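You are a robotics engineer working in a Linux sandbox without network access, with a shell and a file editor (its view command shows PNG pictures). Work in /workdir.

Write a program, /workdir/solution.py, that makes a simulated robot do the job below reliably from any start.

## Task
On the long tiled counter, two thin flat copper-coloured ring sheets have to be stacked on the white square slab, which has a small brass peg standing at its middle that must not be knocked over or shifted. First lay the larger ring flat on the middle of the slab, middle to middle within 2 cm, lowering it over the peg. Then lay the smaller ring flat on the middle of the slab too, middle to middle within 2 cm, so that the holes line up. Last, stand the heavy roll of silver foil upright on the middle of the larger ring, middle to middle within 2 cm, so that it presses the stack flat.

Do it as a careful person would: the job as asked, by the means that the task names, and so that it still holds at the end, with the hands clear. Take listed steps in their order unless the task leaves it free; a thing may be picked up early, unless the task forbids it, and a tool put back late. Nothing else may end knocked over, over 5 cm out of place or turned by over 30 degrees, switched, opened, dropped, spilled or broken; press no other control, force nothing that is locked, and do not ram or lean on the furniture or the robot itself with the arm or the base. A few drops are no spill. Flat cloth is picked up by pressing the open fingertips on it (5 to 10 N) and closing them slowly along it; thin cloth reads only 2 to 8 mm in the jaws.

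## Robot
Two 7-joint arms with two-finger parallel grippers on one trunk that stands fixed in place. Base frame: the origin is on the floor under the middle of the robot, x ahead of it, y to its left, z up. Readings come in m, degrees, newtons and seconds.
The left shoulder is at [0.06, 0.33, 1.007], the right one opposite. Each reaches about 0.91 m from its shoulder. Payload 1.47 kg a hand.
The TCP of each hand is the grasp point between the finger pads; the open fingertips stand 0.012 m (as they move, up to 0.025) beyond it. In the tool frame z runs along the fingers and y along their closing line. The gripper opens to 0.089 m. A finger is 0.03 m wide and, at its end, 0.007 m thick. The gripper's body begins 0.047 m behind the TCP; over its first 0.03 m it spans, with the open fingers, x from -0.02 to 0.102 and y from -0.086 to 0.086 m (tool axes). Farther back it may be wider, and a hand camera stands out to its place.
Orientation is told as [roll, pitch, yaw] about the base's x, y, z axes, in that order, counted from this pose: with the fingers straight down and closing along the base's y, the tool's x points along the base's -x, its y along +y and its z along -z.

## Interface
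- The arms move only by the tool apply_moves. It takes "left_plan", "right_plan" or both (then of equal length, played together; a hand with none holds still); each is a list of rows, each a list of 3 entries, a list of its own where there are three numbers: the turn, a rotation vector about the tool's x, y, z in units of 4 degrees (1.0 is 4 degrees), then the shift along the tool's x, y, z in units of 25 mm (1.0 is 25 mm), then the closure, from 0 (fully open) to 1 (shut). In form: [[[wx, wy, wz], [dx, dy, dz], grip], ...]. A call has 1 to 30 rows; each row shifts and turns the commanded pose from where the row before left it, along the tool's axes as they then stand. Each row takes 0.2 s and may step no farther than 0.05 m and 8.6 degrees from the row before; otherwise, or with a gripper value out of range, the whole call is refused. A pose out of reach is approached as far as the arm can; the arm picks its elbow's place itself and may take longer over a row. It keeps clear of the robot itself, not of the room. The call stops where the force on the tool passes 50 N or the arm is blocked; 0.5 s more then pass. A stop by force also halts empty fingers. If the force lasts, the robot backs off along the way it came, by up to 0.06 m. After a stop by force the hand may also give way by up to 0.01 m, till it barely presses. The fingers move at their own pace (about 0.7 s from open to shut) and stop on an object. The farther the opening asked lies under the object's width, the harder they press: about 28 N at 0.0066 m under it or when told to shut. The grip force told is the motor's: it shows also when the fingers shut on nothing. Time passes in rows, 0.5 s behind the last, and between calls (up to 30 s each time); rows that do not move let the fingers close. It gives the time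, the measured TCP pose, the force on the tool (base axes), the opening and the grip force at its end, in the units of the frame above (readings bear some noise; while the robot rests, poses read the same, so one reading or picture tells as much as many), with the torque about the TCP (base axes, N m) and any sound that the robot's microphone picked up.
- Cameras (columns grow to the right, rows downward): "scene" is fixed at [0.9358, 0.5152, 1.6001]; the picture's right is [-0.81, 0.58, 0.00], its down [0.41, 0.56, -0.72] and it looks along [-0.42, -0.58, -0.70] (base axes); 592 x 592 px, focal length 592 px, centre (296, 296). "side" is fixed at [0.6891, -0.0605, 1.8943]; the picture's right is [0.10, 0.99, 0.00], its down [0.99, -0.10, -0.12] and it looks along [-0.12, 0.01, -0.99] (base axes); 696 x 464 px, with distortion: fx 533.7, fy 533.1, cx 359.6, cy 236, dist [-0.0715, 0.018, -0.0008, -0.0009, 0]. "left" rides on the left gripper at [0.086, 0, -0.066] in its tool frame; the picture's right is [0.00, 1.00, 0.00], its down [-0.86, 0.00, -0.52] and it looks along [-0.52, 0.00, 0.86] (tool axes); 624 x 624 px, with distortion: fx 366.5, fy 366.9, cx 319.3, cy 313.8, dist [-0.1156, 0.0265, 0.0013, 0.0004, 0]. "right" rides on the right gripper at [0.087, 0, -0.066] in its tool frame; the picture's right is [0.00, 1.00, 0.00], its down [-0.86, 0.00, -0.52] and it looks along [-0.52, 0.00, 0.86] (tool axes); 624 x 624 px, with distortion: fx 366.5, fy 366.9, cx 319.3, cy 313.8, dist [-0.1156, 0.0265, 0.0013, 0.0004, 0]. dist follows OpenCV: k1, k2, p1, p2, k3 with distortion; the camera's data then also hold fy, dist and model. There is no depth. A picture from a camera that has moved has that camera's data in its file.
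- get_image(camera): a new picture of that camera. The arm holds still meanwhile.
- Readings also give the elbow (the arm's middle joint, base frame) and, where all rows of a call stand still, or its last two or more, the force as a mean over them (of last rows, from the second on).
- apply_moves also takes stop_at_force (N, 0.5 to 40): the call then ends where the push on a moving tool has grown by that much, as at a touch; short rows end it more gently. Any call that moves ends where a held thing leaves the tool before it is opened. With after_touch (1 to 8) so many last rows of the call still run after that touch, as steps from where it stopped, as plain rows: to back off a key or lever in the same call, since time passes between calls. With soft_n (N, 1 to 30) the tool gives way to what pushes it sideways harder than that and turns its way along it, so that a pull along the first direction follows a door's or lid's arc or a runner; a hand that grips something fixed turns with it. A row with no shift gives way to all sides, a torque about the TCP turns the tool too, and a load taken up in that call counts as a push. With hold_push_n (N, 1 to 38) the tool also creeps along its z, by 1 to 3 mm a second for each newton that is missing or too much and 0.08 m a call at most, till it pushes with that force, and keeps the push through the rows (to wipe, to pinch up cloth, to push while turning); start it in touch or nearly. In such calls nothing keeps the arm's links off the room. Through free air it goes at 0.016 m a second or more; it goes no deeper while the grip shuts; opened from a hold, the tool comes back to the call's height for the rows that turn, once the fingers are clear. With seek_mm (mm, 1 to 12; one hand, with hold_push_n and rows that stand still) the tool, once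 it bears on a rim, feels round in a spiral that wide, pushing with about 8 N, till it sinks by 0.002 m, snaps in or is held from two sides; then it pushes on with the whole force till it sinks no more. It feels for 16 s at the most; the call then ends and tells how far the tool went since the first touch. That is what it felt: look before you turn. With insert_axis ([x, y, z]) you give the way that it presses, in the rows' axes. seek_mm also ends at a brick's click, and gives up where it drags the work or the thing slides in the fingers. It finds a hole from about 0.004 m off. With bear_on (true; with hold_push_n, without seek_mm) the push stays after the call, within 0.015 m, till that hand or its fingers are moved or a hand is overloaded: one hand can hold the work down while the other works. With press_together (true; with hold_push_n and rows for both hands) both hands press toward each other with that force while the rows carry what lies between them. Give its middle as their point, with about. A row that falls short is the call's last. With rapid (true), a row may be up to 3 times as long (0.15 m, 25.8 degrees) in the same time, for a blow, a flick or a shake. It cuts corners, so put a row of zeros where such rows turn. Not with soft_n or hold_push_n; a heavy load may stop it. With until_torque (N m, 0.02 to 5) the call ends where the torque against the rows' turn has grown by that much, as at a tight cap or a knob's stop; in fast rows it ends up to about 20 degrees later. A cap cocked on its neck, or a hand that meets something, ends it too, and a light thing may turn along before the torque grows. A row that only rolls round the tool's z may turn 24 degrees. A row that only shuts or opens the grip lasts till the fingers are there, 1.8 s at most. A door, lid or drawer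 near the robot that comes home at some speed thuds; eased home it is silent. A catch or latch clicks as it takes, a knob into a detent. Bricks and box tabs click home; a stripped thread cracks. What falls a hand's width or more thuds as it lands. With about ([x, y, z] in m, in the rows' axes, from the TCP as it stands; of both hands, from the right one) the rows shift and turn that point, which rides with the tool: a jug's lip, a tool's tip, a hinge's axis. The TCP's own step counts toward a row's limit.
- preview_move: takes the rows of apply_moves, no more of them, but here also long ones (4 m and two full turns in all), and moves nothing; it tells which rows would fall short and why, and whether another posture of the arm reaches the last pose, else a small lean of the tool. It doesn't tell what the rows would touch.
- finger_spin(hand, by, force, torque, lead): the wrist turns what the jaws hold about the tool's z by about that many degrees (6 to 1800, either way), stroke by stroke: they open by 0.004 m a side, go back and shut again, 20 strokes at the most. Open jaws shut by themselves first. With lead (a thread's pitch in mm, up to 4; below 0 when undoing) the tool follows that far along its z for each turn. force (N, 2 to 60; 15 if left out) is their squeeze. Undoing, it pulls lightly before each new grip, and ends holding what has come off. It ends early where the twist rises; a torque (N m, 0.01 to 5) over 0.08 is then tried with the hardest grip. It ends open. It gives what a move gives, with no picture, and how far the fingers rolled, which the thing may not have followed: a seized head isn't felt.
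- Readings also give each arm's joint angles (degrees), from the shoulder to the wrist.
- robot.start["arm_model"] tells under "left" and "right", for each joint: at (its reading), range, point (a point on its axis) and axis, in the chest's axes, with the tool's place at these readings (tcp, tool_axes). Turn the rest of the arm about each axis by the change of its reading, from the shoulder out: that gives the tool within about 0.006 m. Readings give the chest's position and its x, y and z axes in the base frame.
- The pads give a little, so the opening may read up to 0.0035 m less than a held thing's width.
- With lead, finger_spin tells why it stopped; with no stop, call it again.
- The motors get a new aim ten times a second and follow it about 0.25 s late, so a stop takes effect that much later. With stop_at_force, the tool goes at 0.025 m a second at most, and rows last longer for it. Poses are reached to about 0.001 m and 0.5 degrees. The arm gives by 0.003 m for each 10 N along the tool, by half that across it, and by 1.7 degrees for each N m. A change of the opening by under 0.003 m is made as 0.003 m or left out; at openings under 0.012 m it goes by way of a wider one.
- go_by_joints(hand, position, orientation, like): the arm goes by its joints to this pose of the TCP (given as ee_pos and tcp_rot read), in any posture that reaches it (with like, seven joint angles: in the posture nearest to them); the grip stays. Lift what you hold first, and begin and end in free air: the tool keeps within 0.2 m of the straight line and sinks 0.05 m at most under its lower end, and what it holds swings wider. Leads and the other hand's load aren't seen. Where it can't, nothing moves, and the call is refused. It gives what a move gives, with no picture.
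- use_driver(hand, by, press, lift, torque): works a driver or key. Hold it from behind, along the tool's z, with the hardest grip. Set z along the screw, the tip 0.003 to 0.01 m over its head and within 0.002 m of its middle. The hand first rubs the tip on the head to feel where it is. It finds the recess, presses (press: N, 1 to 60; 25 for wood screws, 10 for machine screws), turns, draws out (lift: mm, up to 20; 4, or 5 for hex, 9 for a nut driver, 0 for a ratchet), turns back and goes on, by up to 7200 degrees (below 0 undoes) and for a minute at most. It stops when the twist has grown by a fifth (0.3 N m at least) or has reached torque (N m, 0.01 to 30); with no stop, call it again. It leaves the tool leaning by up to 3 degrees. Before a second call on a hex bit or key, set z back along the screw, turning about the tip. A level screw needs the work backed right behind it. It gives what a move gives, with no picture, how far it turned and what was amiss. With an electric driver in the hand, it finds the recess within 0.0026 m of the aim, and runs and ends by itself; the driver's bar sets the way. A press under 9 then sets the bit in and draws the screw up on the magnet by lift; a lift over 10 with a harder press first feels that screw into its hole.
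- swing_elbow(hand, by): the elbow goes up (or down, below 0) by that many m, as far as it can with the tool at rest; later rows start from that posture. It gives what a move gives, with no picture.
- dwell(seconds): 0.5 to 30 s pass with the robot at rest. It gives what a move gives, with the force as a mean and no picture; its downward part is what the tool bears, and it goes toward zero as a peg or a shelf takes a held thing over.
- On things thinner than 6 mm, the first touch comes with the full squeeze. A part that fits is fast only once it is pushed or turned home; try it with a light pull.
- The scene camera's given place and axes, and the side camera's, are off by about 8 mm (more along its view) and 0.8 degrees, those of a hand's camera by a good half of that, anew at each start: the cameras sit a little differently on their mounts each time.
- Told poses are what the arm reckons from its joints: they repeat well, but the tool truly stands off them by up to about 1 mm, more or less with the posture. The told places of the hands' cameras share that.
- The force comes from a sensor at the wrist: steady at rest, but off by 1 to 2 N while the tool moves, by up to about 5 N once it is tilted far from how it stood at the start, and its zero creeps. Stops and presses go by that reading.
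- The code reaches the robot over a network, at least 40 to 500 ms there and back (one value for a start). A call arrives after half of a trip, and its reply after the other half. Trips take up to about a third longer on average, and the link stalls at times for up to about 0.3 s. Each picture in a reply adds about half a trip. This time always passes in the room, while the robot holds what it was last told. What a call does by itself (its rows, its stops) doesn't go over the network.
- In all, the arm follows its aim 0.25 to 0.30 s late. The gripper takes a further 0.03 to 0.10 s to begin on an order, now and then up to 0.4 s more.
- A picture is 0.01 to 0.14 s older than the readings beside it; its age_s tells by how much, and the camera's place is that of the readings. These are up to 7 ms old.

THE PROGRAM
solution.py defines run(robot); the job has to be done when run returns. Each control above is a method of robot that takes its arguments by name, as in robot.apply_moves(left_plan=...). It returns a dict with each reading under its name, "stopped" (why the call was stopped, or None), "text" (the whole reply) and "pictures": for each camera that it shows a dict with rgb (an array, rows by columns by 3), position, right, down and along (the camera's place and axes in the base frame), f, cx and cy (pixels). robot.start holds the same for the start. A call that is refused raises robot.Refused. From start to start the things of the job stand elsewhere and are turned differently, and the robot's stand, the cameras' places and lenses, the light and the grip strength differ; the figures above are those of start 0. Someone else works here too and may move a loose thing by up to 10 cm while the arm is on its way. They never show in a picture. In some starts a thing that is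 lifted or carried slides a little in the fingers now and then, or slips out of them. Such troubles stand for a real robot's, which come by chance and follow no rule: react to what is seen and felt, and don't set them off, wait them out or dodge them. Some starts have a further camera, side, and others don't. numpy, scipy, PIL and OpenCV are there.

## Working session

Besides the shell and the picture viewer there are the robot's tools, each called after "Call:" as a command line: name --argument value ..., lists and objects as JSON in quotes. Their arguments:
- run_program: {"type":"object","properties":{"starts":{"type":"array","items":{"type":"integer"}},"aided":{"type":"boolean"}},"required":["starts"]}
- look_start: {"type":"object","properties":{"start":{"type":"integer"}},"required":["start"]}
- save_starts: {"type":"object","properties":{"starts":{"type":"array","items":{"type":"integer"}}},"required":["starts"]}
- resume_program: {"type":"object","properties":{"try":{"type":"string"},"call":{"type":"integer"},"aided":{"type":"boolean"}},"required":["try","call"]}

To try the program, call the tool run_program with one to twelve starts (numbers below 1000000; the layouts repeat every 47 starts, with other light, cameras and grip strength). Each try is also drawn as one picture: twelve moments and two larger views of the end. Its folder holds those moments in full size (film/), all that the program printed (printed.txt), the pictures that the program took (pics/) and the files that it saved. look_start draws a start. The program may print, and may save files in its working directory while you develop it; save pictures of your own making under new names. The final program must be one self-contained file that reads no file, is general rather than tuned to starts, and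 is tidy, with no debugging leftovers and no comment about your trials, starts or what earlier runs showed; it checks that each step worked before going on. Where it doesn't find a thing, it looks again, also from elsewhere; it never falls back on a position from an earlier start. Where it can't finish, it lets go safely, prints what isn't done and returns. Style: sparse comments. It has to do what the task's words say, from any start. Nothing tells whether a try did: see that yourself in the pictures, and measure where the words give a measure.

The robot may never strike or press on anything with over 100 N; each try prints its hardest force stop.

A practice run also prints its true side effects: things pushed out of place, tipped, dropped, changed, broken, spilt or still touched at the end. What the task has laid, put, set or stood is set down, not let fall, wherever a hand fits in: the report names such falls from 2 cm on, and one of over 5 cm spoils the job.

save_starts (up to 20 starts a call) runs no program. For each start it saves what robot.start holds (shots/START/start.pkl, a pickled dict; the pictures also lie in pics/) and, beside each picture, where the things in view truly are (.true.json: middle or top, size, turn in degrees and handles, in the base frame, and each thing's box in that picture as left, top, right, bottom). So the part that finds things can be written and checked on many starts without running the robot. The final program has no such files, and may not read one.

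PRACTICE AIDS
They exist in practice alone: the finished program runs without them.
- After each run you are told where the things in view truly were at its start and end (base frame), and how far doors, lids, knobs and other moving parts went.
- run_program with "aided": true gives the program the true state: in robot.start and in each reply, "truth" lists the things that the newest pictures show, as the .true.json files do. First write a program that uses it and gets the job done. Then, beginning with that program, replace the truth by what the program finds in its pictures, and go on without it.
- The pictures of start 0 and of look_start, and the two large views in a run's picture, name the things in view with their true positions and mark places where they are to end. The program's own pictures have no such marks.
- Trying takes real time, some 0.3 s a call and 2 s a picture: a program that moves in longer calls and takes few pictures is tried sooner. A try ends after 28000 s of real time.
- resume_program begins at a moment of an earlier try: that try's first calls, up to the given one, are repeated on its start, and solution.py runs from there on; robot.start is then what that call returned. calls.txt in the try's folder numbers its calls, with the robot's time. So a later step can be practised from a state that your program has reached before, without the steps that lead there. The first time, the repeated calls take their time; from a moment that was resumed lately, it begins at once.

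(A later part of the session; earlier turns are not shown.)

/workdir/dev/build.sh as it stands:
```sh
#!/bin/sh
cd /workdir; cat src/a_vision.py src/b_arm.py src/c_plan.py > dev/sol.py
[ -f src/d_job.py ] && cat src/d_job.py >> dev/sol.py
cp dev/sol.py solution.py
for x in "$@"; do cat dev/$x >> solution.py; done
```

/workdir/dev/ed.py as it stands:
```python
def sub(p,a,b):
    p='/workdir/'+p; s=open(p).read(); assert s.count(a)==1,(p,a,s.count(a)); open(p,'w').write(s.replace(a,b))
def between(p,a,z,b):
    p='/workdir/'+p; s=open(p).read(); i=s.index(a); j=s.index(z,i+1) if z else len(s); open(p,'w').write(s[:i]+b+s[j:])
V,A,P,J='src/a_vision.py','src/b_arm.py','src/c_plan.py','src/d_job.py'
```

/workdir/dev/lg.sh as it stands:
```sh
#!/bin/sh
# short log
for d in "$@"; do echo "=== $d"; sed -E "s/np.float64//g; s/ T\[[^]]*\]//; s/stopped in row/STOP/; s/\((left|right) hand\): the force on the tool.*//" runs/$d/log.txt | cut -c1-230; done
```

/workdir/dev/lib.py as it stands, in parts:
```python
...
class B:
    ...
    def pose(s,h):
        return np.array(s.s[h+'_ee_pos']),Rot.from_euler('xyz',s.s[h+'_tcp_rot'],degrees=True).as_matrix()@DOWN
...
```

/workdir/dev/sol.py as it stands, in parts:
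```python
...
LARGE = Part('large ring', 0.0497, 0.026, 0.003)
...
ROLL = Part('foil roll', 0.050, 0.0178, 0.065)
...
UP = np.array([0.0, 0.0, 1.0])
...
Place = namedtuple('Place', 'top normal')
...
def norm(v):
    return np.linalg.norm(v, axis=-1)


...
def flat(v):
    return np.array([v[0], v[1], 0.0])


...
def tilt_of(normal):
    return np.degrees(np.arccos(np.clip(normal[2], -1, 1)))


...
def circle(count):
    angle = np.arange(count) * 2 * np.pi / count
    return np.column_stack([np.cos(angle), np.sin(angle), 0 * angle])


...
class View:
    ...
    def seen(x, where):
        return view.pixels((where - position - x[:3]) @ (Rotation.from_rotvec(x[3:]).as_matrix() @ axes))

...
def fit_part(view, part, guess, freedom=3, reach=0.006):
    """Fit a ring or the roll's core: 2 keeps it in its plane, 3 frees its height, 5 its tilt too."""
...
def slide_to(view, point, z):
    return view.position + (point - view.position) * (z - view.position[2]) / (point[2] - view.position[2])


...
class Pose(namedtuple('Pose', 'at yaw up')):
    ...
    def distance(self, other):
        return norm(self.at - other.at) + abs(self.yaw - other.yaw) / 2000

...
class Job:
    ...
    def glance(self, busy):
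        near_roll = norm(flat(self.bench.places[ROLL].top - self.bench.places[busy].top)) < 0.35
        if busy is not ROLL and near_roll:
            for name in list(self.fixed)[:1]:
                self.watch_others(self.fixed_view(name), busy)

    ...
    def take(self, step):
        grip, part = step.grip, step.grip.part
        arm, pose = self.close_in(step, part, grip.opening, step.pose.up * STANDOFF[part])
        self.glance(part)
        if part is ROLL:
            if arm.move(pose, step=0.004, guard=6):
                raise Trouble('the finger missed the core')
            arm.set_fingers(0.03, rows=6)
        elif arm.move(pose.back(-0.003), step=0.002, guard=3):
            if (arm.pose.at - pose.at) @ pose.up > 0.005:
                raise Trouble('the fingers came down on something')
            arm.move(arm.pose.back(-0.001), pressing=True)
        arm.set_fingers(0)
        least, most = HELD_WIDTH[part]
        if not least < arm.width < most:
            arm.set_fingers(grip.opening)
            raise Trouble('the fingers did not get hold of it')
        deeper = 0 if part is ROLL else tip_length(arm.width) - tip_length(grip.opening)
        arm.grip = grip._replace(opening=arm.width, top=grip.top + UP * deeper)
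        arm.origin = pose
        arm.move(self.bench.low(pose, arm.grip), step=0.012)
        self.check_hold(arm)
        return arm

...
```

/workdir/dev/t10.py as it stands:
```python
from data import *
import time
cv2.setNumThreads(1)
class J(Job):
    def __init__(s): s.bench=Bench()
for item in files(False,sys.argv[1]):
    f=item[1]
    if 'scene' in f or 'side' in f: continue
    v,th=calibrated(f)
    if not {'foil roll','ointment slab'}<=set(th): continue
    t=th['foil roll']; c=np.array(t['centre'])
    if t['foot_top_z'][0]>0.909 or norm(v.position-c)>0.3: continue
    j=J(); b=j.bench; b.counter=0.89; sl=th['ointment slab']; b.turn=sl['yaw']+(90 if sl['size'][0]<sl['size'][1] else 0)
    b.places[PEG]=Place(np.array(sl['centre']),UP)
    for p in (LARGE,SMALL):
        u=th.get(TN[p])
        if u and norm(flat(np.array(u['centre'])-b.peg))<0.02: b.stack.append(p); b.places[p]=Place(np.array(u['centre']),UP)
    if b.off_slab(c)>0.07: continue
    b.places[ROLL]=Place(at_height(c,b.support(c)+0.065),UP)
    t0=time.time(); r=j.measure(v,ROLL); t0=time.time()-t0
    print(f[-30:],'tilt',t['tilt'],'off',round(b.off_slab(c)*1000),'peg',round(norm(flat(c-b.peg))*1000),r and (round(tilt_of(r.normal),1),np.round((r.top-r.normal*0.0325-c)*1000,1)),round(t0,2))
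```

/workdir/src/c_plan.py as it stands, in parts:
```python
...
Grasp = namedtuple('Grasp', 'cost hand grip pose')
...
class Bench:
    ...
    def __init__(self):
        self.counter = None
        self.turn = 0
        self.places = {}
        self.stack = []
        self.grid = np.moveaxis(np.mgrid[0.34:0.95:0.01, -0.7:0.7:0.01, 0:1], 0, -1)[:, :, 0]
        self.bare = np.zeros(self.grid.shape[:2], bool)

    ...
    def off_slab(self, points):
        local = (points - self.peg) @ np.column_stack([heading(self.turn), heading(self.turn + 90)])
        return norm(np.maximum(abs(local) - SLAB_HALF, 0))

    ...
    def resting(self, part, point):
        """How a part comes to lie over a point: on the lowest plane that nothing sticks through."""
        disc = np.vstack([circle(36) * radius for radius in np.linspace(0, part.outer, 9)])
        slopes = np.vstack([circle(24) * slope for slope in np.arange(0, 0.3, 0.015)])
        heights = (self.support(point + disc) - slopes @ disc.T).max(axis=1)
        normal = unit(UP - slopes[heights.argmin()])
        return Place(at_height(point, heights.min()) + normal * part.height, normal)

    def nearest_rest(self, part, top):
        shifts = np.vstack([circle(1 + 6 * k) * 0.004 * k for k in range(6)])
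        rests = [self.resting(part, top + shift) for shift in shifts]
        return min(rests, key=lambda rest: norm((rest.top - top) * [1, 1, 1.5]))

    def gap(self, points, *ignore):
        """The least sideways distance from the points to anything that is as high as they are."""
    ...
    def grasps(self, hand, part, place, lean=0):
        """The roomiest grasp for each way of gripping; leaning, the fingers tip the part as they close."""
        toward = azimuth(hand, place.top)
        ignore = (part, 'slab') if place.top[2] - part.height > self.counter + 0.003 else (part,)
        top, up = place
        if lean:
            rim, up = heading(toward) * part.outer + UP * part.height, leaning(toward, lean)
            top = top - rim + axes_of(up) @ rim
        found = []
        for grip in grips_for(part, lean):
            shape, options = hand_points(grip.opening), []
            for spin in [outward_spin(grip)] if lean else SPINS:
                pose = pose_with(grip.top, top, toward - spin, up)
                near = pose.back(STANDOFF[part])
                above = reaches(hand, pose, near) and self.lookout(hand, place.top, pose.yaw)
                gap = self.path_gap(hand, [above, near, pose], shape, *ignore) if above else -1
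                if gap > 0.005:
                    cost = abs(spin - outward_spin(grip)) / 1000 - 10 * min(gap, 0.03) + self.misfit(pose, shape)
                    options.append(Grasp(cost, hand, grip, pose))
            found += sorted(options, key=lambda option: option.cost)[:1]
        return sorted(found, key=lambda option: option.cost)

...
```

View /tmp/m.png

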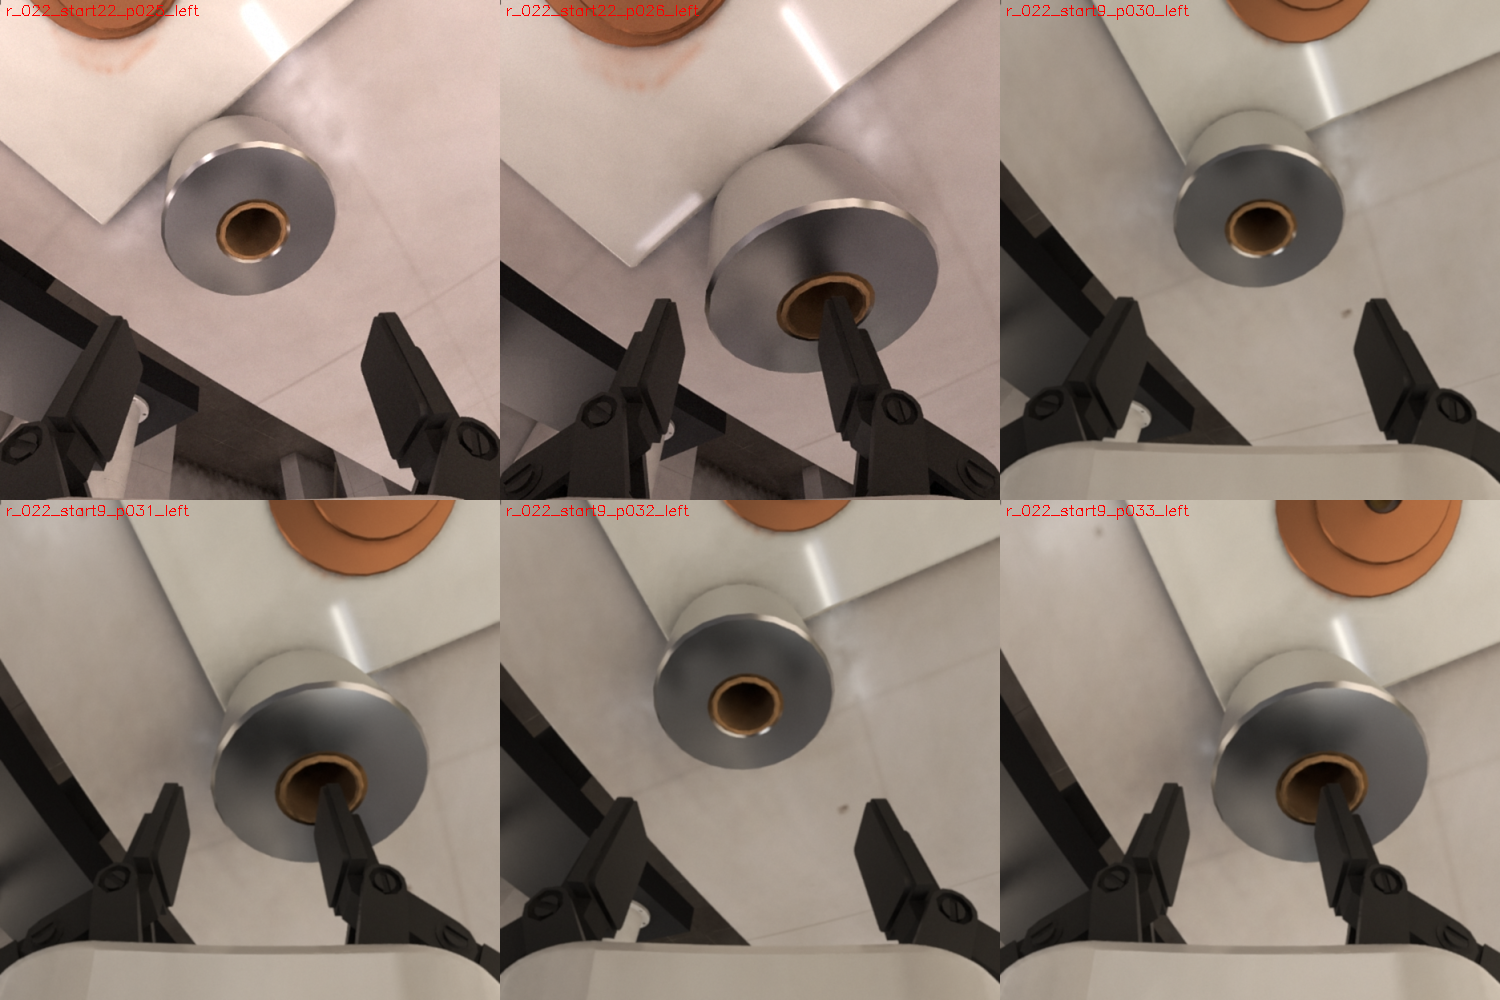

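```bash
cd /workdir/dev; python3 - <<'E'
from ed import *
between(P,"    def nearest_rest(","    def gap(self",'''    def nearest_rest(self, part, seen):
        shifts = np.vstack([circle(1 + 6 * k) * 0.003 * k for k in range(4)])
        rests = [self.resting(part, seen.top - seen.normal * part.height + shift) for shift in shifts]
        return min(rests, key=lambda rest: norm(np.r_[rest.top - seen.top, 0.06 * (rest.normal - seen.normal)]))

''')
between(J,"        if place is None or (tilt_of(place.normal) > (20","    def watch_others",'''        if place and part is ROLL:
            rest = bench.nearest_rest(part, place)
            if norm(rest.top - place.top) < 0.012 or not self.may_lean(part, place):
                return fit_part(view, part, Place(slide_to(view, place.top, rest.top[2]), rest.normal), 2)
        if place is None or (tilt_of(place.normal) > 5 and self.may_lean(part, place)):
            return place
        return fit_part(view, part, Place(place.top, UP))

    def may_lean(self, part, place):
        over_edge = 0 < self.bench.off_slab(place.top) < part.outer + 0.015
        return over_edge or norm(flat(place.top - self.bench.peg)) < part.outer + LARGE.outer + 0.015

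''')
E
cd ..; sh dev/build.sh; cd dev;  python3 t10.py 'runs/022*' | awk 'NR<6 || !/start22/' | head -60; python3 t10.py 'runs/0[12][01789]*' | head -70
```

```text
runs/022_start22/p025_left.pkl tilt 7 off 49 peg 153 (np.float64(6.8), array([-0.3, -0.5,  0.3])) 0.07
runs/022_start22/p026_left.pkl tilt 7 off 49 peg 153 (np.float64(7.7), array([-0.3,  0.7,  0.9])) 0.06
runs/022_start22/p027_left.pkl tilt 7 off 49 peg 153 (np.float64(6.8), array([-0.3,  0.1,  0.6])) 0.07
runs/022_start22/p028_left.pkl tilt 7 off 49 peg 153 (np.float64(7.7), array([-0.4,  0.5,  0.9])) 0.07
runs/022_start22/p029_left.pkl tilt 7 off 49 peg 153 (np.float64(6.8), array([-0.3, -0.2,  0.6])) 0.07
runs/022_start27/p024_left.pkl tilt 3 off 0 peg 91 (np.float64(3.4), array([-0.4, -1.5, -0.4])) 0.06
runs/022_start27/p025_left.pkl tilt 3 off 0 peg 91 (np.float64(3.4), array([-0.4, -1.7, -0.3])) 0.06
runs/022_start27/p026_left.pkl tilt 3 off 0 peg 92 (np.float64(3.4), array([-0.8, -0.7, -0.4])) 0.07
runs/022_start27/p027_left.pkl tilt 3 off 0 peg 92 (np.float64(3.4), array([-0.5, -0.9, -0.3])) 0.06
runs/022_start27/p028_left.pkl tilt 3 off 0 peg 91 (np.float64(3.4), array([-0.1, -0.8, -0.2])) 0.07
runs/022_start27/p029_left.pkl tilt 3 off 0 peg 91 (np.float64(3.4), array([-0.4, -1.5, -0.3])) 0.06
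runs/022_start27/p031_left.pkl tilt 0 off 0 peg 0 (np.float64(0.0), array([-0.2, -1.1,  0.5])) 0.07
/runs/022_start4/p028_left.pkl tilt 5 off 0 peg 81 (np.float64(5.1), array([1.5, 0.1, 0. ])) 0.07
/runs/022_start4/p029_left.pkl tilt 5 off 0 peg 81 (np.float64(5.1), array([1.8, 0.1, 0.2])) 0.06
/runs/022_start4/p030_left.pkl tilt 5 off 0 peg 80 (np.float64(5.1), array([ 0.9, -0.1,  0. ])) 0.06
/runs/022_start4/p031_left.pkl tilt 5 off 0 peg 80 (np.float64(4.3), array([ 1.6, -0.8,  0.5])) 0.06
/runs/022_start4/p033_left.pkl tilt 0 off 0 peg 1 (np.float64(0.0), array([0.8, 0.1, 0.5])) 0.06
/runs/022_start9/p030_left.pkl tilt 11 off 21 peg 150 (np.float64(10.2), array([ 0.5, -0.3, -0. ])) 0.06
/runs/022_start9/p031_left.pkl tilt 11 off 21 peg 150 (np.float64(10.2), array([ 0.8, -0.1,  0.1])) 0.06
/runs/022_start9/p032_left.pkl tilt 13 off 12 peg 142 (np.float64(11.9), array([ 0.3, -0. , -0.8])) 0.06
/runs/022_start9/p033_left.pkl tilt 13 off 12 peg 142 (np.float64(11.9), array([ 0.7,  0.3, -0.4])) 0.06
/runs/022_start9/p035_left.pkl tilt 0 off 0 peg 2 (np.float64(0.0), array([0.7, 1.1, 0.5])) 0.06
runs/017_start1/p016_right.pkl tilt 0 off 0 peg 1 (np.float64(0.0), array([-1.4,  2.9,  0.5])) 0.06
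uns/017_start22/p015_right.pkl tilt 0 off 0 peg 4 (np.float64(0.0), array([-0.3, -1.4,  0.5])) 0.07
/runs/017_start9/p016_left.pkl tilt 0 off 0 peg 4 (np.float64(0.0), array([0.1, 0.4, 0.5])) 0.06
uns/018_start10/p016_right.pkl tilt 1 off 49 peg 149 (np.float64(7.7), array([-3. ,  6.7,  2.3])) 0.06
uns/018_start10/p030_right.pkl tilt 0 off 50 peg 150 (np.float64(0.0), array([ 0.3, -1.3, -0.5])) 0.06
runs/018_start13/p020_left.pkl tilt 0 off 0 peg 5 (np.float64(0.0), array([-0.4,  0.8,  0.5])) 0.06
runs/018_start25/p020_left.pkl tilt 0 off 0 peg 4 (np.float64(0.0), array([-0.3, -2. ,  0.5])) 0.06
runs/018_start27/p017_left.pkl tilt 0 off 0 peg 2 (np.float64(0.0), array([-0.3, -0.9,  0.5])) 0.07
/runs/018_start4/p015_left.pkl tilt 0 off 0 peg 2 (np.float64(0.0), array([1.4, 0.5, 0.5])) 0.06
/runs/020_start0/p028_left.pkl tilt 0 off 0 peg 7 (np.float64(0.0), array([0.3, 0.9, 0.5])) 0.06
/runs/020_start0/p029_left.pkl tilt 0 off 0 peg 7 (np.float64(0.0), array([ 0.7, -0.5,  0.5])) 0.06
/runs/020_start0/p030_left.pkl tilt 0 off 0 peg 7 (np.float64(0.0), array([ 1.5, -0.3,  0.5])) 0.06
/runs/020_start0/p031_left.pkl tilt 0 off 0 peg 7 (np.float64(0.0), array([ 0.6, -0.7,  0.5])) 0.06
/runs/020_start0/p032_left.pkl tilt 0 off 0 peg 7 (np.float64(0.0), array([ 1.3, -0.3,  0.5])) 0.06
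/runs/020_start0/p033_left.pkl tilt 0 off 0 peg 7 (np.float64(0.0), array([ 0.3, -0.7,  0.5])) 0.06
/runs/020_start0/p034_left.pkl tilt 0 off 0 peg 7 (np.float64(0.0), array([ 1.5, -0.1,  0.5])) 0.06
/runs/020_start0/p035_left.pkl tilt 0 off 0 peg 7 (np.float64(0.0), array([ 0.8, -0.3,  0.5])) 0.06
/runs/020_start0/p036_left.pkl tilt 0 off 0 peg 7 (np.float64(0.0), array([ 1.3, -0.2,  0.5])) 0.06
/runs/020_start0/p037_left.pkl tilt 0 off 0 peg 7 (np.float64(0.0), array([ 0.7, -0.4,  0.5])) 0.06
/runs/020_start0/p038_left.pkl tilt 0 off 0 peg 7 (np.float64(0.0), array([ 1.5, -0.1,  0.5])) 0.06
/runs/020_start0/p039_left.pkl tilt 0 off 0 peg 7 (np.float64(0.0), array([ 0.7, -0.5,  0.5])) 0.05
/runs/020_start0/p040_left.pkl tilt 0 off 0 peg 7 (np.float64(0.0), array([1.4, 0.1, 0.5])) 0.05
/runs/020_start0/p041_left.pkl tilt 0 off 0 peg 7 (np.float64(0.0), array([ 0.4, -0.6,  0.5])) 0.05
/runs/020_start0/p042_left.pkl tilt 0 off 0 peg 7 (np.float64(0.0), array([1.3, 0.1, 0.5])) 0.06
/runs/020_start0/p043_left.pkl tilt 0 off 0 peg 7 (np.float64(0.0), array([ 0.6, -0.7,  0.5])) 0.05
/runs/020_start0/p044_left.pkl tilt 0 off 0 peg 7 (np.float64(0.0), array([ 1.6, -0.1,  0.5])) 0.06
/runs/020_start0/p045_left.pkl tilt 0 off 0 peg 7 (np.float64(0.0), array([ 0.7, -0.6,  0.5])) 0.05
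/runs/020_start0/p046_left.pkl tilt 0 off 0 peg 7 (np.float64(0.0), array([ 1.6, -0.3,  0.5])) 0.06
/runs/020_start0/p047_left.pkl tilt 0 off 0 peg 7 (np.float64(0.0), array([ 0.6, -0.5,  0.5])) 0.06
/runs/020_start0/p048_left.pkl tilt 0 off 0 peg 7 (np.float64(0.0), array([ 1.5, -0.1,  0.5])) 0.06
/runs/020_start0/p049_left.pkl tilt 0 off 0 peg 7 (np.float64(0.0), array([ 0.7, -0.4,  0.5])) 0.05
/runs/020_start0/p050_left.pkl tilt 0 off 0 peg 7 (np.float64(0.0), array([ 1.4, -0.1,  0.5])) 0.06
/runs/020_start0/p051_left.pkl tilt 0 off 0 peg 7 (np.float64(0.0), array([ 0.9, -0.3,  0.5])) 0.05
/runs/020_start0/p052_left.pkl tilt 0 off 0 peg 7 (np.float64(0.0), array([1.5, 0. , 0.5])) 0.05
/runs/020_start0/p053_left.pkl tilt 0 off 0 peg 7 (np.float64(0.0), array([ 1. , -0.3,  0.5])) 0.05
/runs/020_start0/p054_left.pkl tilt 0 off 0 peg 7 (np.float64(0.0), array([ 1.6, -0.2,  0.5])) 0.05
/runs/020_start0/p055_left.pkl tilt 0 off 0 peg 7 (np.float64(0.0), array([ 0.7, -0.4,  0.5])) 0.05
/runs/020_start0/p056_left.pkl tilt 0 off 0 peg 7 (np.float64(0.0), array([ 1.3, -0.1,  0.5])) 0.06
/runs/020_start0/p057_left.pkl tilt 0 off 0 peg 7 (np.float64(0.0), array([ 0.5, -0.5,  0.5])) 0.05
/runs/020_start0/p058_left.pkl tilt 0 off 0 peg 7 (np.float64(0.0), array([ 1.7, -0.1,  0.5])) 0.06
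/runs/020_start0/p059_left.pkl tilt 0 off 0 peg 7 (np.float64(0.0), array([ 0.7, -0.6,  0.5])) 0.06
/runs/020_start0/p060_left.pkl tilt 0 off 0 peg 7 (np.float64(0.0), array([1.5, 0.1, 0.5])) 0.06
/runs/020_start0/p061_left.pkl tilt 0 off 0 peg 7 (np.float64(0.0), array([ 0.9, -0.6,  0.5])) 0.06
/runs/020_start0/p062_left.pkl tilt 0 off 0 peg 7 (np.float64(0.0), array([ 1.3, -0.2,  0.5])) 0.06
/runs/020_start0/p063_left.pkl tilt 0 off 0 peg 7 (np.float64(0.0), array([ 0.7, -0.5,  0.5])) 0.06
/runs/020_start0/p064_left.pkl tilt 0 off 0 peg 7 (np.float64(0.0), array([ 1.3, -0.2,  0.5])) 0.06
uns/020_start10/p016_right.pkl tilt 0 off 0 peg 3 (np.float64(0.0), array([-0.7, -0.5,  0.5])) 0.06
runs/020_start10/p017_left.pkl tilt 0 off 0 peg 3 (np.float64(0.0), array([ 0.5, -0.1,  0.5])) 0.06
runs/020_start10/p018_left.pkl tilt 0 off 0 peg 3 (np.float64(0.0), array([ 0.5, -1.4,  0.5])) 0.06
runs/020_start10/p019_left.pkl tilt 0 off 0 peg 3 (np.float64(0.0), array([ 0.4, -0.7,  0.5])) 0.06
runs/020_start10/p020_left.pkl tilt 0 off 0 peg 3 (np.float64(0.0), array([ 0.2, -1.3,  0.5])) 0.05
runs/020_start10/p021_left.pkl tilt 0 off 0 peg 3 (np.float64(0.0), array([ 0.4, -0.3,  0.5])) 0.06
runs/020_start10/p022_left.pkl tilt 0 off 0 peg 3 (np.float64(0.0), array([ 0.4, -1.5,  0.5])) 0.05
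runs/020_start10/p023_left.pkl tilt 0 off 0 peg 3 (np.float64(0.0), array([ 0.4, -0.6,  0.5])) 0.06
runs/020_start10/p024_left.pkl tilt 0 off 0 peg 3 (np.float64(0.0), array([ 0.2, -1.6,  0.5])) 0.06
runs/020_start10/p025_left.pkl tilt 0 off 0 peg 3 (np.float64(0.0), array([ 0.5, -0.3,  0.5])) 0.06
runs/020_start10/p026_left.pkl tilt 0 off 0 peg 3 (np.float64(0.0), array([ 0.3, -1.6,  0.5])) 0.06
runs/020_start10/p027_left.pkl tilt 0 off 0 peg 3 (np.float64(0.0), array([ 0.4, -0.4,  0.5])) 0.06
runs/020_start10/p028_left.pkl tilt 0 off 0 peg 3 (np.float64(0.0), array([ 0.1, -1.8,  0.5])) 0.06
runs/020_start10/p029_left.pkl tilt 0 off 0 peg 3 (np.float64(0.0), array([ 0.4, -0.7,  0.5])) 0.06
runs/020_start10/p030_left.pkl tilt 0 off 0 peg 3 (np.float64(0.0), array([ 0.3, -1.6,  0.5])) 0.06
runs/020_start10/p031_left.pkl tilt 0 off 0 peg 3 (np.float64(0.0), array([ 0.4, -0.7,  0.5])) 0.06
runs/020_start10/p032_left.pkl tilt 0 off 0 peg 3 (np.float64(0.0), array([-0. , -1.6,  0.5])) 0.06
runs/020_start10/p036_left.pkl tilt 0 off 0 peg 4 (np.float64(0.0), array([-0.2, -0.6,  0.5])) 0.06
runs/020_start10/p037_left.pkl tilt 0 off 0 peg 4 (np.float64(0.0), array([ 0.1, -1.7,  0.5])) 0.06
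runs/020_start10/p038_left.pkl tilt 0 off 0 peg 4 (np.float64(0.0), array([ 0. , -0.1,  0.5])) 0.06
runs/020_start10/p039_left.pkl tilt 0 off 0 peg 4 (np.float64(0.0), array([-0.1, -1.5,  0.5])) 0.06
runs/020_start10/p040_left.pkl tilt 0 off 0 peg 4 (np.float64(0.0), array([ 0. , -0.3,  0.5])) 0.06
runs/020_start10/p041_left.pkl tilt 0 off 0 peg 4 (np.float64(0.0), array([-0.2, -1.4,  0.5])) 0.06
runs/020_start10/p043_left.pkl tilt 0 off 0 peg 6 (np.float64(0.0), array([-0.2, -0.3,  0.5])) 0.06Traceback (most recent call last):
  File "/workdir/dev/t10.py", line 21, in <module>
    print(f[-30:],'tilt',t['tilt'],'off',round(b.off_slab(c)*1000),'peg',round(norm(flat(c-b.peg))*1000),r and (round(tilt_of(r.normal),1),np.round((r.top-r.normal*0.0325-c)*1000,1)),round(t0,2))
    ~~~~~^^^^^^^^^^^^^^^^^^^^^^^^^^^^^^^^^^^^^^^^^^^^^^^^^^^^^^^^^^^^^^^^^^^^^^^^^^^^^^^^^^^^^^^^^^^^^^^^^^^^^^^^^^^^^^^^^^^^^^^^^^^^^^^^^^^^^^^^^^^^^^^^^^^^^^^^^^^^^^^^^^^^^^^^^^^^^^^^^^^^^^^^^^
BrokenPipeError: [Errno 32] Broken pipe
```

```bash
cd /workdir/dev; python3 - <<'E'
from ed import *
sub(P,"        self.stack = []\n","        self.stack = []\n        self.tried = []\n")
sub(P,"""                    options.append(Grasp(cost, hand, grip, pose))
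""","""                    repeats = sum(pose.distance(earlier) < 0.025 for earlier in self.tried)
                    options.append(Grasp(cost + 0.2 * repeats, hand, grip, pose))
""")
sub(J,"""        self.glance(part)
        if part is ROLL:
""","""        self.bench.tried.append(pose)
        self.glance(part)
        if part is ROLL:
""")
E
cd ..; sh dev/build.sh dbg.py; python3 dev/p1.py '[0]' | grep -c BAD
```

```text
0
```

Call:
run_program --starts '[2,3,5,6,7,11,12,14,15,17,18,19]' --aided true

```text
start 2: the program ran to its end; ended at 209 s after 113 calls; force stops 0; side effects: small bath ring was let fall 2 cm into its place; picture: runs/023_start2/film.png
truly, at the start (base frame, m): large bath ring middle [0.685, 0.282, 0.891], turned -76.0 degrees; ointment slab middle [0.68, 0.061, 0.896], turned -90.0 degrees; small bath ring middle [0.773, -0.108, 0.891], turned -115.0 degrees; foil roll middle [0.694, -0.258, 0.922], turned -21.0 degrees; brass weight middle [0.68, 0.061, 0.912], turned 180.0 degrees
truly, at the end (base frame, m): large bath ring middle [0.672, 0.061, 0.903], turned -107.0 degrees; ointment slab middle [0.68, 0.061, 0.896], turned -90.0 degrees; small bath ring middle [0.678, 0.063, 0.906], turned 15.0 degrees; foil roll middle [0.672, 0.062, 0.94], turned 10.0 degrees; brass weight middle [0.675, 0.063, 0.912], turned -166.0 degrees
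large ring: it slipped out of the fingers
small ring: it slipped out of the fingers
foil roll: it has been moved
Both rings and the roll are stacked over the peg.

start 3: the program ran to its end; ended at 203 s after 112 calls; force stops 0; side effects: none; picture: runs/023_start3/film.png
truly, at the start (base frame, m): large bath ring middle [0.695, 0.379, 0.891], turned -28.0 degrees; ointment slab middle [0.68, 0.163, 0.896], turned -90.0 degrees; small bath ring middle [0.724, -0.096, 0.891], turned 76.0 degrees; foil roll middle [0.463, -0.181, 0.922], turned 13.0 degrees; brass weight middle [0.68, 0.163, 0.912], turned 180.0 degrees
truly, at the end (base frame, m): large bath ring middle [0.673, 0.165, 0.903], turned -49.0 degrees; ointment slab middle [0.68, 0.163, 0.896], turned -90.0 degrees; small bath ring middle [0.68, 0.163, 0.906], turned -97.0 degrees; foil roll middle [0.682, 0.162, 0.94], turned 35.0 degrees; brass weight middle [0.68, 0.163, 0.912], turned 180.0 degrees
small ring: it slipped out of the fingers
Both rings and the roll are stacked over the peg.

start 5: the program ran to its end; ended at 367 s after 173 calls; force stops 0; side effects: none; picture: runs/023_start5/film.png
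truly, at the start (base frame, m): large bath ring middle [0.563, 0.321, 0.891], turned -5.0 degrees; ointment slab middle [0.73, 0.119, 0.896], turned -90.0 degrees; small bath ring middle [0.724, -0.148, 0.891], turned 119.0 degrees; foil roll middle [0.527, -0.308, 0.922], turned -132.0 degrees; brass weight middle [0.73, 0.119, 0.912], turned 180.0 degrees
truly, at the end (base frame, m): large bath ring middle [0.722, 0.119, 0.903], turned 6.0 degrees; ointment slab middle [0.73, 0.119, 0.896], turned -90.0 degrees; small bath ring middle [0.73, 0.119, 0.906], turned 160.0 degrees; foil roll middle [0.73, 0.119, 0.94], turned -125.0 degrees; brass weight middle [0.73, 0.119, 0.912], turned 180.0 degrees
large ring: it slipped out of the fingers
large ring: it slipped out of the fingers
small ring: it slipped out of the fingers
foil roll: it has sagged in the fingers
Both rings and the roll are stacked over the peg.

start 6: the program ran to its end; ended at 170 s after 91 calls; force stops 0; side effects: none; picture: runs/023_start6/film.png
truly, at the start (base frame, m): large bath ring middle [0.647, 0.398, 0.891], turned -33.0 degrees; ointment slab middle [0.68, 0.172, 0.896], turned -90.0 degrees; small bath ring middle [0.739, -0.002, 0.891], turned -4.0 degrees; foil roll middle [0.526, -0.143, 0.922], turned 115.0 degrees; brass weight middle [0.68, 0.172, 0.912], turned 180.0 degrees
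truly, at the end (base frame, m): large bath ring middle [0.672, 0.172, 0.903], turned -40.0 degrees; ointment slab middle [0.68, 0.172, 0.896], turned -90.0 degrees; small bath ring middle [0.68, 0.171, 0.906], turned 82.0 degrees; foil roll middle [0.681, 0.172, 0.94], turned 130.0 degrees; brass weight middle [0.68, 0.172, 0.912], turned 180.0 degrees
Both rings and the roll are stacked over the peg.

start 7: the program ran to its end; ended at 146 s after 77 calls; force stops 0; side effects: none; picture: runs/023_start7/film.png
truly, at the start (base frame, m): large bath ring middle [0.483, 0.113, 0.891], turned 103.0 degrees; ointment slab middle [0.68, -0.074, 0.896], turned -90.0 degrees; small bath ring middle [0.637, -0.328, 0.891], turned -46.0 degrees; foil roll middle [0.623, -0.45, 0.922], turned -8.0 degrees; brass weight middle [0.68, -0.074, 0.912], turned 180.0 degrees
truly, at the end (base frame, m): large bath ring middle [0.674, -0.079, 0.903], turned 94.0 degrees; ointment slab middle [0.68, -0.074, 0.896], turned -90.0 degrees; small bath ring middle [0.68, -0.075, 0.906], turned -45.0 degrees; foil roll middle [0.679, -0.075, 0.94], turned -3.0 degrees; brass weight middle [0.68, -0.074, 0.912], turned 180.0 degrees
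Both rings and the roll are stacked over the peg.

start 11: the program ran to its end; ended at 168 s after 94 calls; force stops 0; side effects: none; picture: runs/023_start11/film.png
truly, at the start (base frame, m): large bath ring middle [0.704, 0.194, 0.891], turned -86.0 degrees; ointment slab middle [0.68, -0.081, 0.896], turned -90.0 degrees; small bath ring middle [0.766, -0.249, 0.891], turned -45.0 degrees; foil roll middle [0.694, -0.394, 0.922], turned -158.0 degrees; brass weight middle [0.68, -0.081, 0.912], turned 180.0 degrees
truly, at the end (base frame, m): large bath ring middle [0.671, -0.078, 0.903], turned -100.0 degrees; ointment slab middle [0.68, -0.081, 0.896], turned -90.0 degrees; small bath ring middle [0.68, -0.08, 0.906], turned 2.0 degrees; foil roll middle [0.679, -0.081, 0.94], turned -145.0 degrees; brass weight middle [0.68, -0.081, 0.912], turned 180.0 degrees
Both rings and the roll are stacked over the peg.

start 12: the program ran to its end; ended at 195 s after 98 calls; force stops 0; side effects: none; picture: runs/023_start12/film.png
truly, at the start (base frame, m): large bath ring middle [0.82, 0.182, 0.891], turned -117.0 degrees; ointment slab middle [0.68, -0.06, 0.896], turned -90.0 degrees; small bath ring middle [0.728, -0.305, 0.891], turned 162.0 degrees; foil roll middle [0.524, -0.297, 0.922], turned 98.0 degrees; brass weight middle [0.68, -0.06, 0.912], turned 180.0 degrees
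truly, at the end (base frame, m): large bath ring middle [0.673, -0.058, 0.903], turned -127.0 degrees; ointment slab middle [0.68, -0.06, 0.896], turned -90.0 degrees; small bath ring middle [0.68, -0.061, 0.906], turned -134.0 degrees; foil roll middle [0.681, -0.061, 0.94], turned 87.0 degrees; brass weight middle [0.68, -0.06, 0.912], turned 180.0 degrees
small ring: it has been moved
Both rings and the roll are stacked over the peg.

start 14: the program ran to its end; ended at 1252 s after 553 calls; force stops 0; side effects: none; picture: runs/023_start14/film.png
truly, at the start (base frame, m): large bath ring middle [0.698, 0.248, 0.891], turned -119.0 degrees; ointment slab middle [0.679, 0.05, 0.896], turned -90.0 degrees; small bath ring middle [0.793, -0.238, 0.891], turned 9.0 degrees; foil roll middle [0.659, -0.175, 0.922], turned 88.0 degrees; brass weight middle [0.679, 0.05, 0.912], turned 180.0 degrees
truly, at the end (base frame, m): large bath ring middle [0.672, 0.053, 0.903], turned -151.0 degrees; ointment slab middle [0.679, 0.05, 0.896], turned -90.0 degrees; small bath ring middle [0.678, 0.05, 0.906], turned 177.0 degrees; foil roll middle [0.685, -0.102, 0.922], turned 133.0 degrees; brass weight middle [0.679, 0.05, 0.912], turned 180.0 degrees
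large ring: it has been moved
foil roll: the right arm did not get there: out of reach
foil roll: the right arm did not get there: out of reach
foil roll: the right arm did not get there: out of reach
foil roll: the right arm did not get there: out of reach
foil roll: the right arm did not get there: out of reach
foil roll: the right arm did not get there: out of reach
foil roll: the right arm did not get there: out of reach
foil roll: the right arm did not get there: out of reach
foil roll: the right arm did not get there: out of reach
foil roll: the right arm did not get there: out of reach
foil roll: the right arm did not get there: out of reach
foil roll: the right arm did not get there: out of reach
foil roll: the right arm did not get there: out of reach
foil roll: the right arm did not get there: out of reach
foil roll: the right arm did not get there: out of reach
foil roll: the right arm did not get there: out of reach
foil roll: the right arm did not get there: out of reach
foil roll: the right arm did not get there: out of reach
foil roll: the right arm did not get there: out of reach
foil roll: the right arm did not get there: out of reach
foil roll: the right arm did not get there: out of reach
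foil roll: the right arm did not get there: out of reach
foil roll: the right arm did not get there: out of reach
foil roll: the right arm did not get there: out of reach
Not stacked: foil roll

start 15: the program ran to its end; ended at 279 s after 132 calls; force stops 0; side effects: none; picture: runs/023_start15/film.png
truly, at the start (base frame, m): large bath ring middle [0.757, 0.338, 0.891], turned -153.0 degrees; ointment slab middle [0.68, 0.147, 0.896], turned -90.0 degrees; small bath ring middle [0.705, -0.14, 0.891], turned 133.0 degrees; foil roll middle [0.485, -0.111, 0.922], turned 17.0 degrees; brass weight middle [0.68, 0.147, 0.912], turned 180.0 degrees
truly, at the end (base frame, m): large bath ring middle [0.676, 0.152, 0.903], turned 54.0 degrees; ointment slab middle [0.68, 0.147, 0.896], turned -90.0 degrees; small bath ring middle [0.68, 0.146, 0.906], turned 178.0 degrees; foil roll middle [0.68, 0.143, 0.94], turned 32.0 degrees; brass weight middle [0.68, 0.147, 0.912], turned 180.0 degrees
large ring: it has been moved
large ring: it slipped out of the fingers
large ring: it slipped out of the fingers
small ring: it slipped out of the fingers
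Both rings and the roll are stacked over the peg.

start 17: the program ran to its end; ended at 282 s after 132 calls; force stops 0; side effects: weight tipped; weight was pushed out of place; picture: runs/023_start17/film.png
truly, at the start (base frame, m): large bath ring middle [0.743, 0.056, 0.891], turned 0.0 degrees; ointment slab middle [0.68, -0.136, 0.896], turned -90.0 degrees; small bath ring middle [0.497, -0.19, 0.891], turned -179.0 degrees; foil roll middle [0.549, -0.485, 0.922], turned -81.0 degrees; brass weight middle [0.68, -0.136, 0.912], turned 180.0 degrees
truly, at the end (base frame, m): large bath ring middle [0.674, -0.141, 0.903], turned -117.0 degrees; ointment slab middle [0.68, -0.136, 0.896], turned -90.0 degrees; small bath ring middle [0.679, -0.136, 0.906], turned -180.0 degrees; foil roll middle [0.68, -0.139, 0.94], turned -80.0 degrees; brass weight middle [0.678, -0.14, 0.91], turned 166.0 degrees
large ring: it has been moved
large ring: it slipped out of the fingers
large ring: it slipped out of the fingers
foil roll: it did not go down over the peg
Both rings and the roll are stacked over the peg.

start 18: the program ran to its end; ended at 185 s after 106 calls; force stops 0; side effects: none; picture: runs/023_start18/film.png
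truly, at the start (base frame, m): large bath ring middle [0.882, 0.424, 0.891], turned -140.0 degrees; ointment slab middle [0.73, 0.188, 0.896], turned -90.0 degrees; small bath ring middle [0.71, -0.002, 0.891], turned 180.0 degrees; foil roll middle [0.507, -0.112, 0.922], turned 71.0 degrees; brass weight middle [0.73, 0.188, 0.912], turned 180.0 degrees
truly, at the end (base frame, m): large bath ring middle [0.723, 0.191, 0.903], turned -172.0 degrees; ointment slab middle [0.73, 0.188, 0.896], turned -90.0 degrees; small bath ring middle [0.729, 0.187, 0.906], turned -79.0 degrees; foil roll middle [0.731, 0.187, 0.94], turned 72.0 degrees; brass weight middle [0.73, 0.188, 0.912], turned 180.0 degrees
Both rings and the roll are stacked over the peg.

start 19: the program ran to its end; ended at 179 s after 91 calls; force stops 0; side effects: none; picture: runs/023_start19/film.png
truly, at the start (base frame, m): large bath ring middle [0.637, 0.109, 0.891], turned 131.0 degrees; ointment slab middle [0.68, -0.094, 0.896], turned -90.0 degrees; small bath ring middle [0.876, -0.302, 0.891], turned -123.0 degrees; foil roll middle [0.597, -0.422, 0.922], turned -99.0 degrees; brass weight middle [0.68, -0.094, 0.912], turned 180.0 degrees
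truly, at the end (base frame, m): large bath ring middle [0.672, -0.095, 0.903], turned 99.0 degrees; ointment slab middle [0.68, -0.094, 0.896], turned -90.0 degrees; small bath ring middle [0.68, -0.094, 0.906], turned -31.0 degrees; foil roll middle [0.682, -0.096, 0.94], turned -98.0 degrees; brass weight middle [0.68, -0.094, 0.912], turned 180.0 degrees
Both rings and the roll are stacked over the peg.
```

```bash
cd /workdir; sh dev/lg.sh 023_start17 | awk '/STACKED small/{f=1} f' | head -70
```

```text
STACKED small ring [-1.2, 0.3, -15.0]
STEP foil roll ('Grasp', 'right', [521.6, -480.1, 942.3], -108, 0, '') 0.2s
   #97 t209.7 r n10 g p[546.2, -508.0, 1040.5] r[0.1, 0.2, -107.9] F[0.3, -0.2, 0.0] w0.0888 0.1 
   #98 pic 18 right 
measure foil roll ([548.5, -484.3, 955.3], (0.0), 'err [-0.5, 0.7, 0.8]')
STEP foil roll ('Grasp', 'right', [518.0, -474.6, 942.3], -108, 0, '') 0.2s
   #99 t211.8 r n1 g p[542.3, -503.3, 1040.6] r[0.1, 0.0, -107.6] F[0.3, 0.1, -0.1] w0.0568 0.1 
   #100 t215.6 r n14 g8 p[517.0, -474.4, 986.9] r[0.1, 0.1, -107.6] F[0.3, -0.1, 0.0] w0.0568 0.2 
   #101 pic 19 right 
measure foil roll ([548.9, -485.2, 955.3], (0.0), 'err [-0.1, -0.2, 0.8]')
   #102 t217.5 r n1 g p[517.8, -475.7, 987.2] r[0.1, 0.1, -107.6] F[0.0, 0.2, -0.1] w0.0568 0.0 
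   #103 t220.8 r n12 g6 p[517.9, -475.5, 942.5] r[0.0, 0.1, -107.6] F[0.1, 0.4, -0.3] w0.0568 0.1 
   #104 t223.7 r n6 g p[519.0, -475.9, 944.1] r[0.3, 0.1, -107.4] F[3.9, -0.5, 0.4] w0.0356 18.9 
   #105 t225.4 r n1 g p[518.9, -475.9, 944.1] r[0.4, 0.1, -107.4] F[3.6, -0.6, 0.2] w0.0351 23.4 
   #106 t227.2 r n4 g p[517.7, -475.1, 984.9] r[-0.4, 0.0, -107.4] F[0.2, 0.2, -9.8] w0.0351 23.7 
   #107 t231.1 r n7 g5 p[544.2, -411.5, 984.7] r[-0.1, 0.2, -106.5] F[0.3, -0.2, -9.5] w0.0351 23.6 
   #108 pic 20 right {'foil ': ([0.571, -0.42, 0.963], 1)}
held [1.1, 28.2, -12.1] [ 0. -0. -1.] err [0.5, 1.5, 1.3]
   #109 t235.8 r n7 g5 p[570.3, -347.0, 985.3] r[0.0, 0.1, -105.0] F[0.2, -0.2, -9.9] w0.0351 23.2 
   #110 pic 21 right {'foil ': ([0.598, -0.355, 0.963], 1)}
held [1.2, 27.9, -12.3] [-0. -0. -1.] err [-0.4, 2.0, 2.1]
   #111 t240.6 r n7 g5 p[597.2, -282.0, 985.5] r[0.1, -0.1, -104.1] F[0.1, 0.1, -9.6] w0.0351 23.8 
   #112 pic 22 right {'foil ': ([0.625, -0.29, 0.964], 0)}
held [1.1, 28.4, -12.3] [ 0. -0. -1.] err [-0.0, 2.2, 1.3]
   #113 t245.4 r n7 g5 p[624.0, -218.3, 985.3] r[-0.1, 0.0, -102.9] F[0.1, 0.1, -9.9] w0.0351 23.3 
   #114 pic 23 right {'foil ': ([0.652, -0.226, 0.963], 1)}
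held [1.1, 28.3, -12.2] [-0. -0. -1.] err [-0.2, 2.4, 1.9]
   #115 t248.9 r n3 g5 p[633.7, -197.0, 986.0] r[0.0, 0.1, -102.4] F[0.4, 0.0, -9.8] w0.0351 23.0 
   #116 t250.1 r n1 g p[633.5, -197.0, 982.4] r[0.0, 0.1, -102.4] F[0.4, 0.1, -9.5] w0.0344 21.7 
   #117 pic 24 right {'foil ': ([0.661, -0.204, 0.959], 1)}
held [1.8, 27.6, -10.5] [-0. -0. -1.] err [-0.1, 2.8, 1.4]
peg True [680.0, -135.3, 923.3] err [-0.0, 0.7, 0.8]
   #118 t252.0 r n1 g p[636.8, -201.5, 984.5] r[0.1, 0.1, -102.4] F[0.4, 0.2, -9.7] w0.0344 21.7 
   #119 t254.2 r n6 g p[651.6, -130.8, 985.3] r[0.1, 0.0, -102.4] F[0.3, 0.0, -9.6] w0.0344 21.8 
   #120 t255.3 r n1 g p[653.1, -131.6, 983.9] r[0.0, 0.1, -102.4] F[0.2, 0.0, -9.7] w0.0344 22.0 
   #121 t258.0 r n11 g7 p[652.9, -131.5, 969.1] r[0.5, 0.0, -102.6] F[-0.3, -0.5, -6.6] w0.0344 21.5 STOP 8 
lower False 6.3 lean 0
PRINT foil roll: it did not go down over the peg
   #122 t261.2 r n11 g p[636.1, -201.9, 983.3] r[0.0, 0.0, -102.6] F[0.3, 0.0, -9.8] w0.0344 21.1 
   #123 pic 25 right {'foil ': ([0.664, -0.208, 0.954], 1), 'brass': ([0.678, -0.14, 0.91], 80)}
held [2.7, 27.2, -5.8] [ 0.  0. -1.] err [-0.8, 2.8, 2.6]
peg True [678.3, -135.8, 923.3] err [0.3, 4.2, 2.8]
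   #124 t263.1 r n1 g p[634.9, -203.4, 987.9] r[-0.1, 0.0, -102.6] F[0.1, -0.1, -10.0] w0.0344 21.6 
   #125 t265.3 r n6 g p[650.1, -133.0, 987.8] r[-0.1, -0.1, -102.6] F[0.3, -0.2, -10.0] w0.0344 21.9 
   #126 t266.5 r n1 g p[651.3, -132.4, 988.0] r[0.0, 0.0, -102.6] F[0.1, 0.0, -9.6] w0.0344 21.8 
   #127 t269.6 r n12 g7 p[652.1, -131.9, 968.9] r[0.6, 0.1, -102.6] F[0.9, 0.0, -7.3] w0.0344 21.7 STOP 11 
lower True 1.3 lean 0
   #128 t272.0 r n4 g p[651.9, -132.2, 968.4] r[0.0, -0.2, -102.6] F[0.1, 0.1, -0.1] w0.0573 0.1 
   #129 t274.5 r n8 g p[651.5, -132.3, 1013.5] r[0.0, -0.2, -102.6] F[0.3, 0.0, -0.4] w0.0573 0.1 
   #130 t277.2 r n2 g p[673.8, -155.3, 1057.2] r[0.0, -0.2, -102.6] F[0.2, 0.1, -0.4] w0.0888 0.1 
   #131 pic 26 right {'foil ': ([0.68, -0.139, 0.94], 0)}
STACKED foil roll [1.0, -1.9, 50.0]
   #132 t281.3 r n12 g p[359.7, -495.2, 1168.5] r[0.0, 0.1, -102.5] F[0.3, 0.0, -0.6] w0.0888 0.1 
PRINT Both rings and the roll are stacked over the peg.
```

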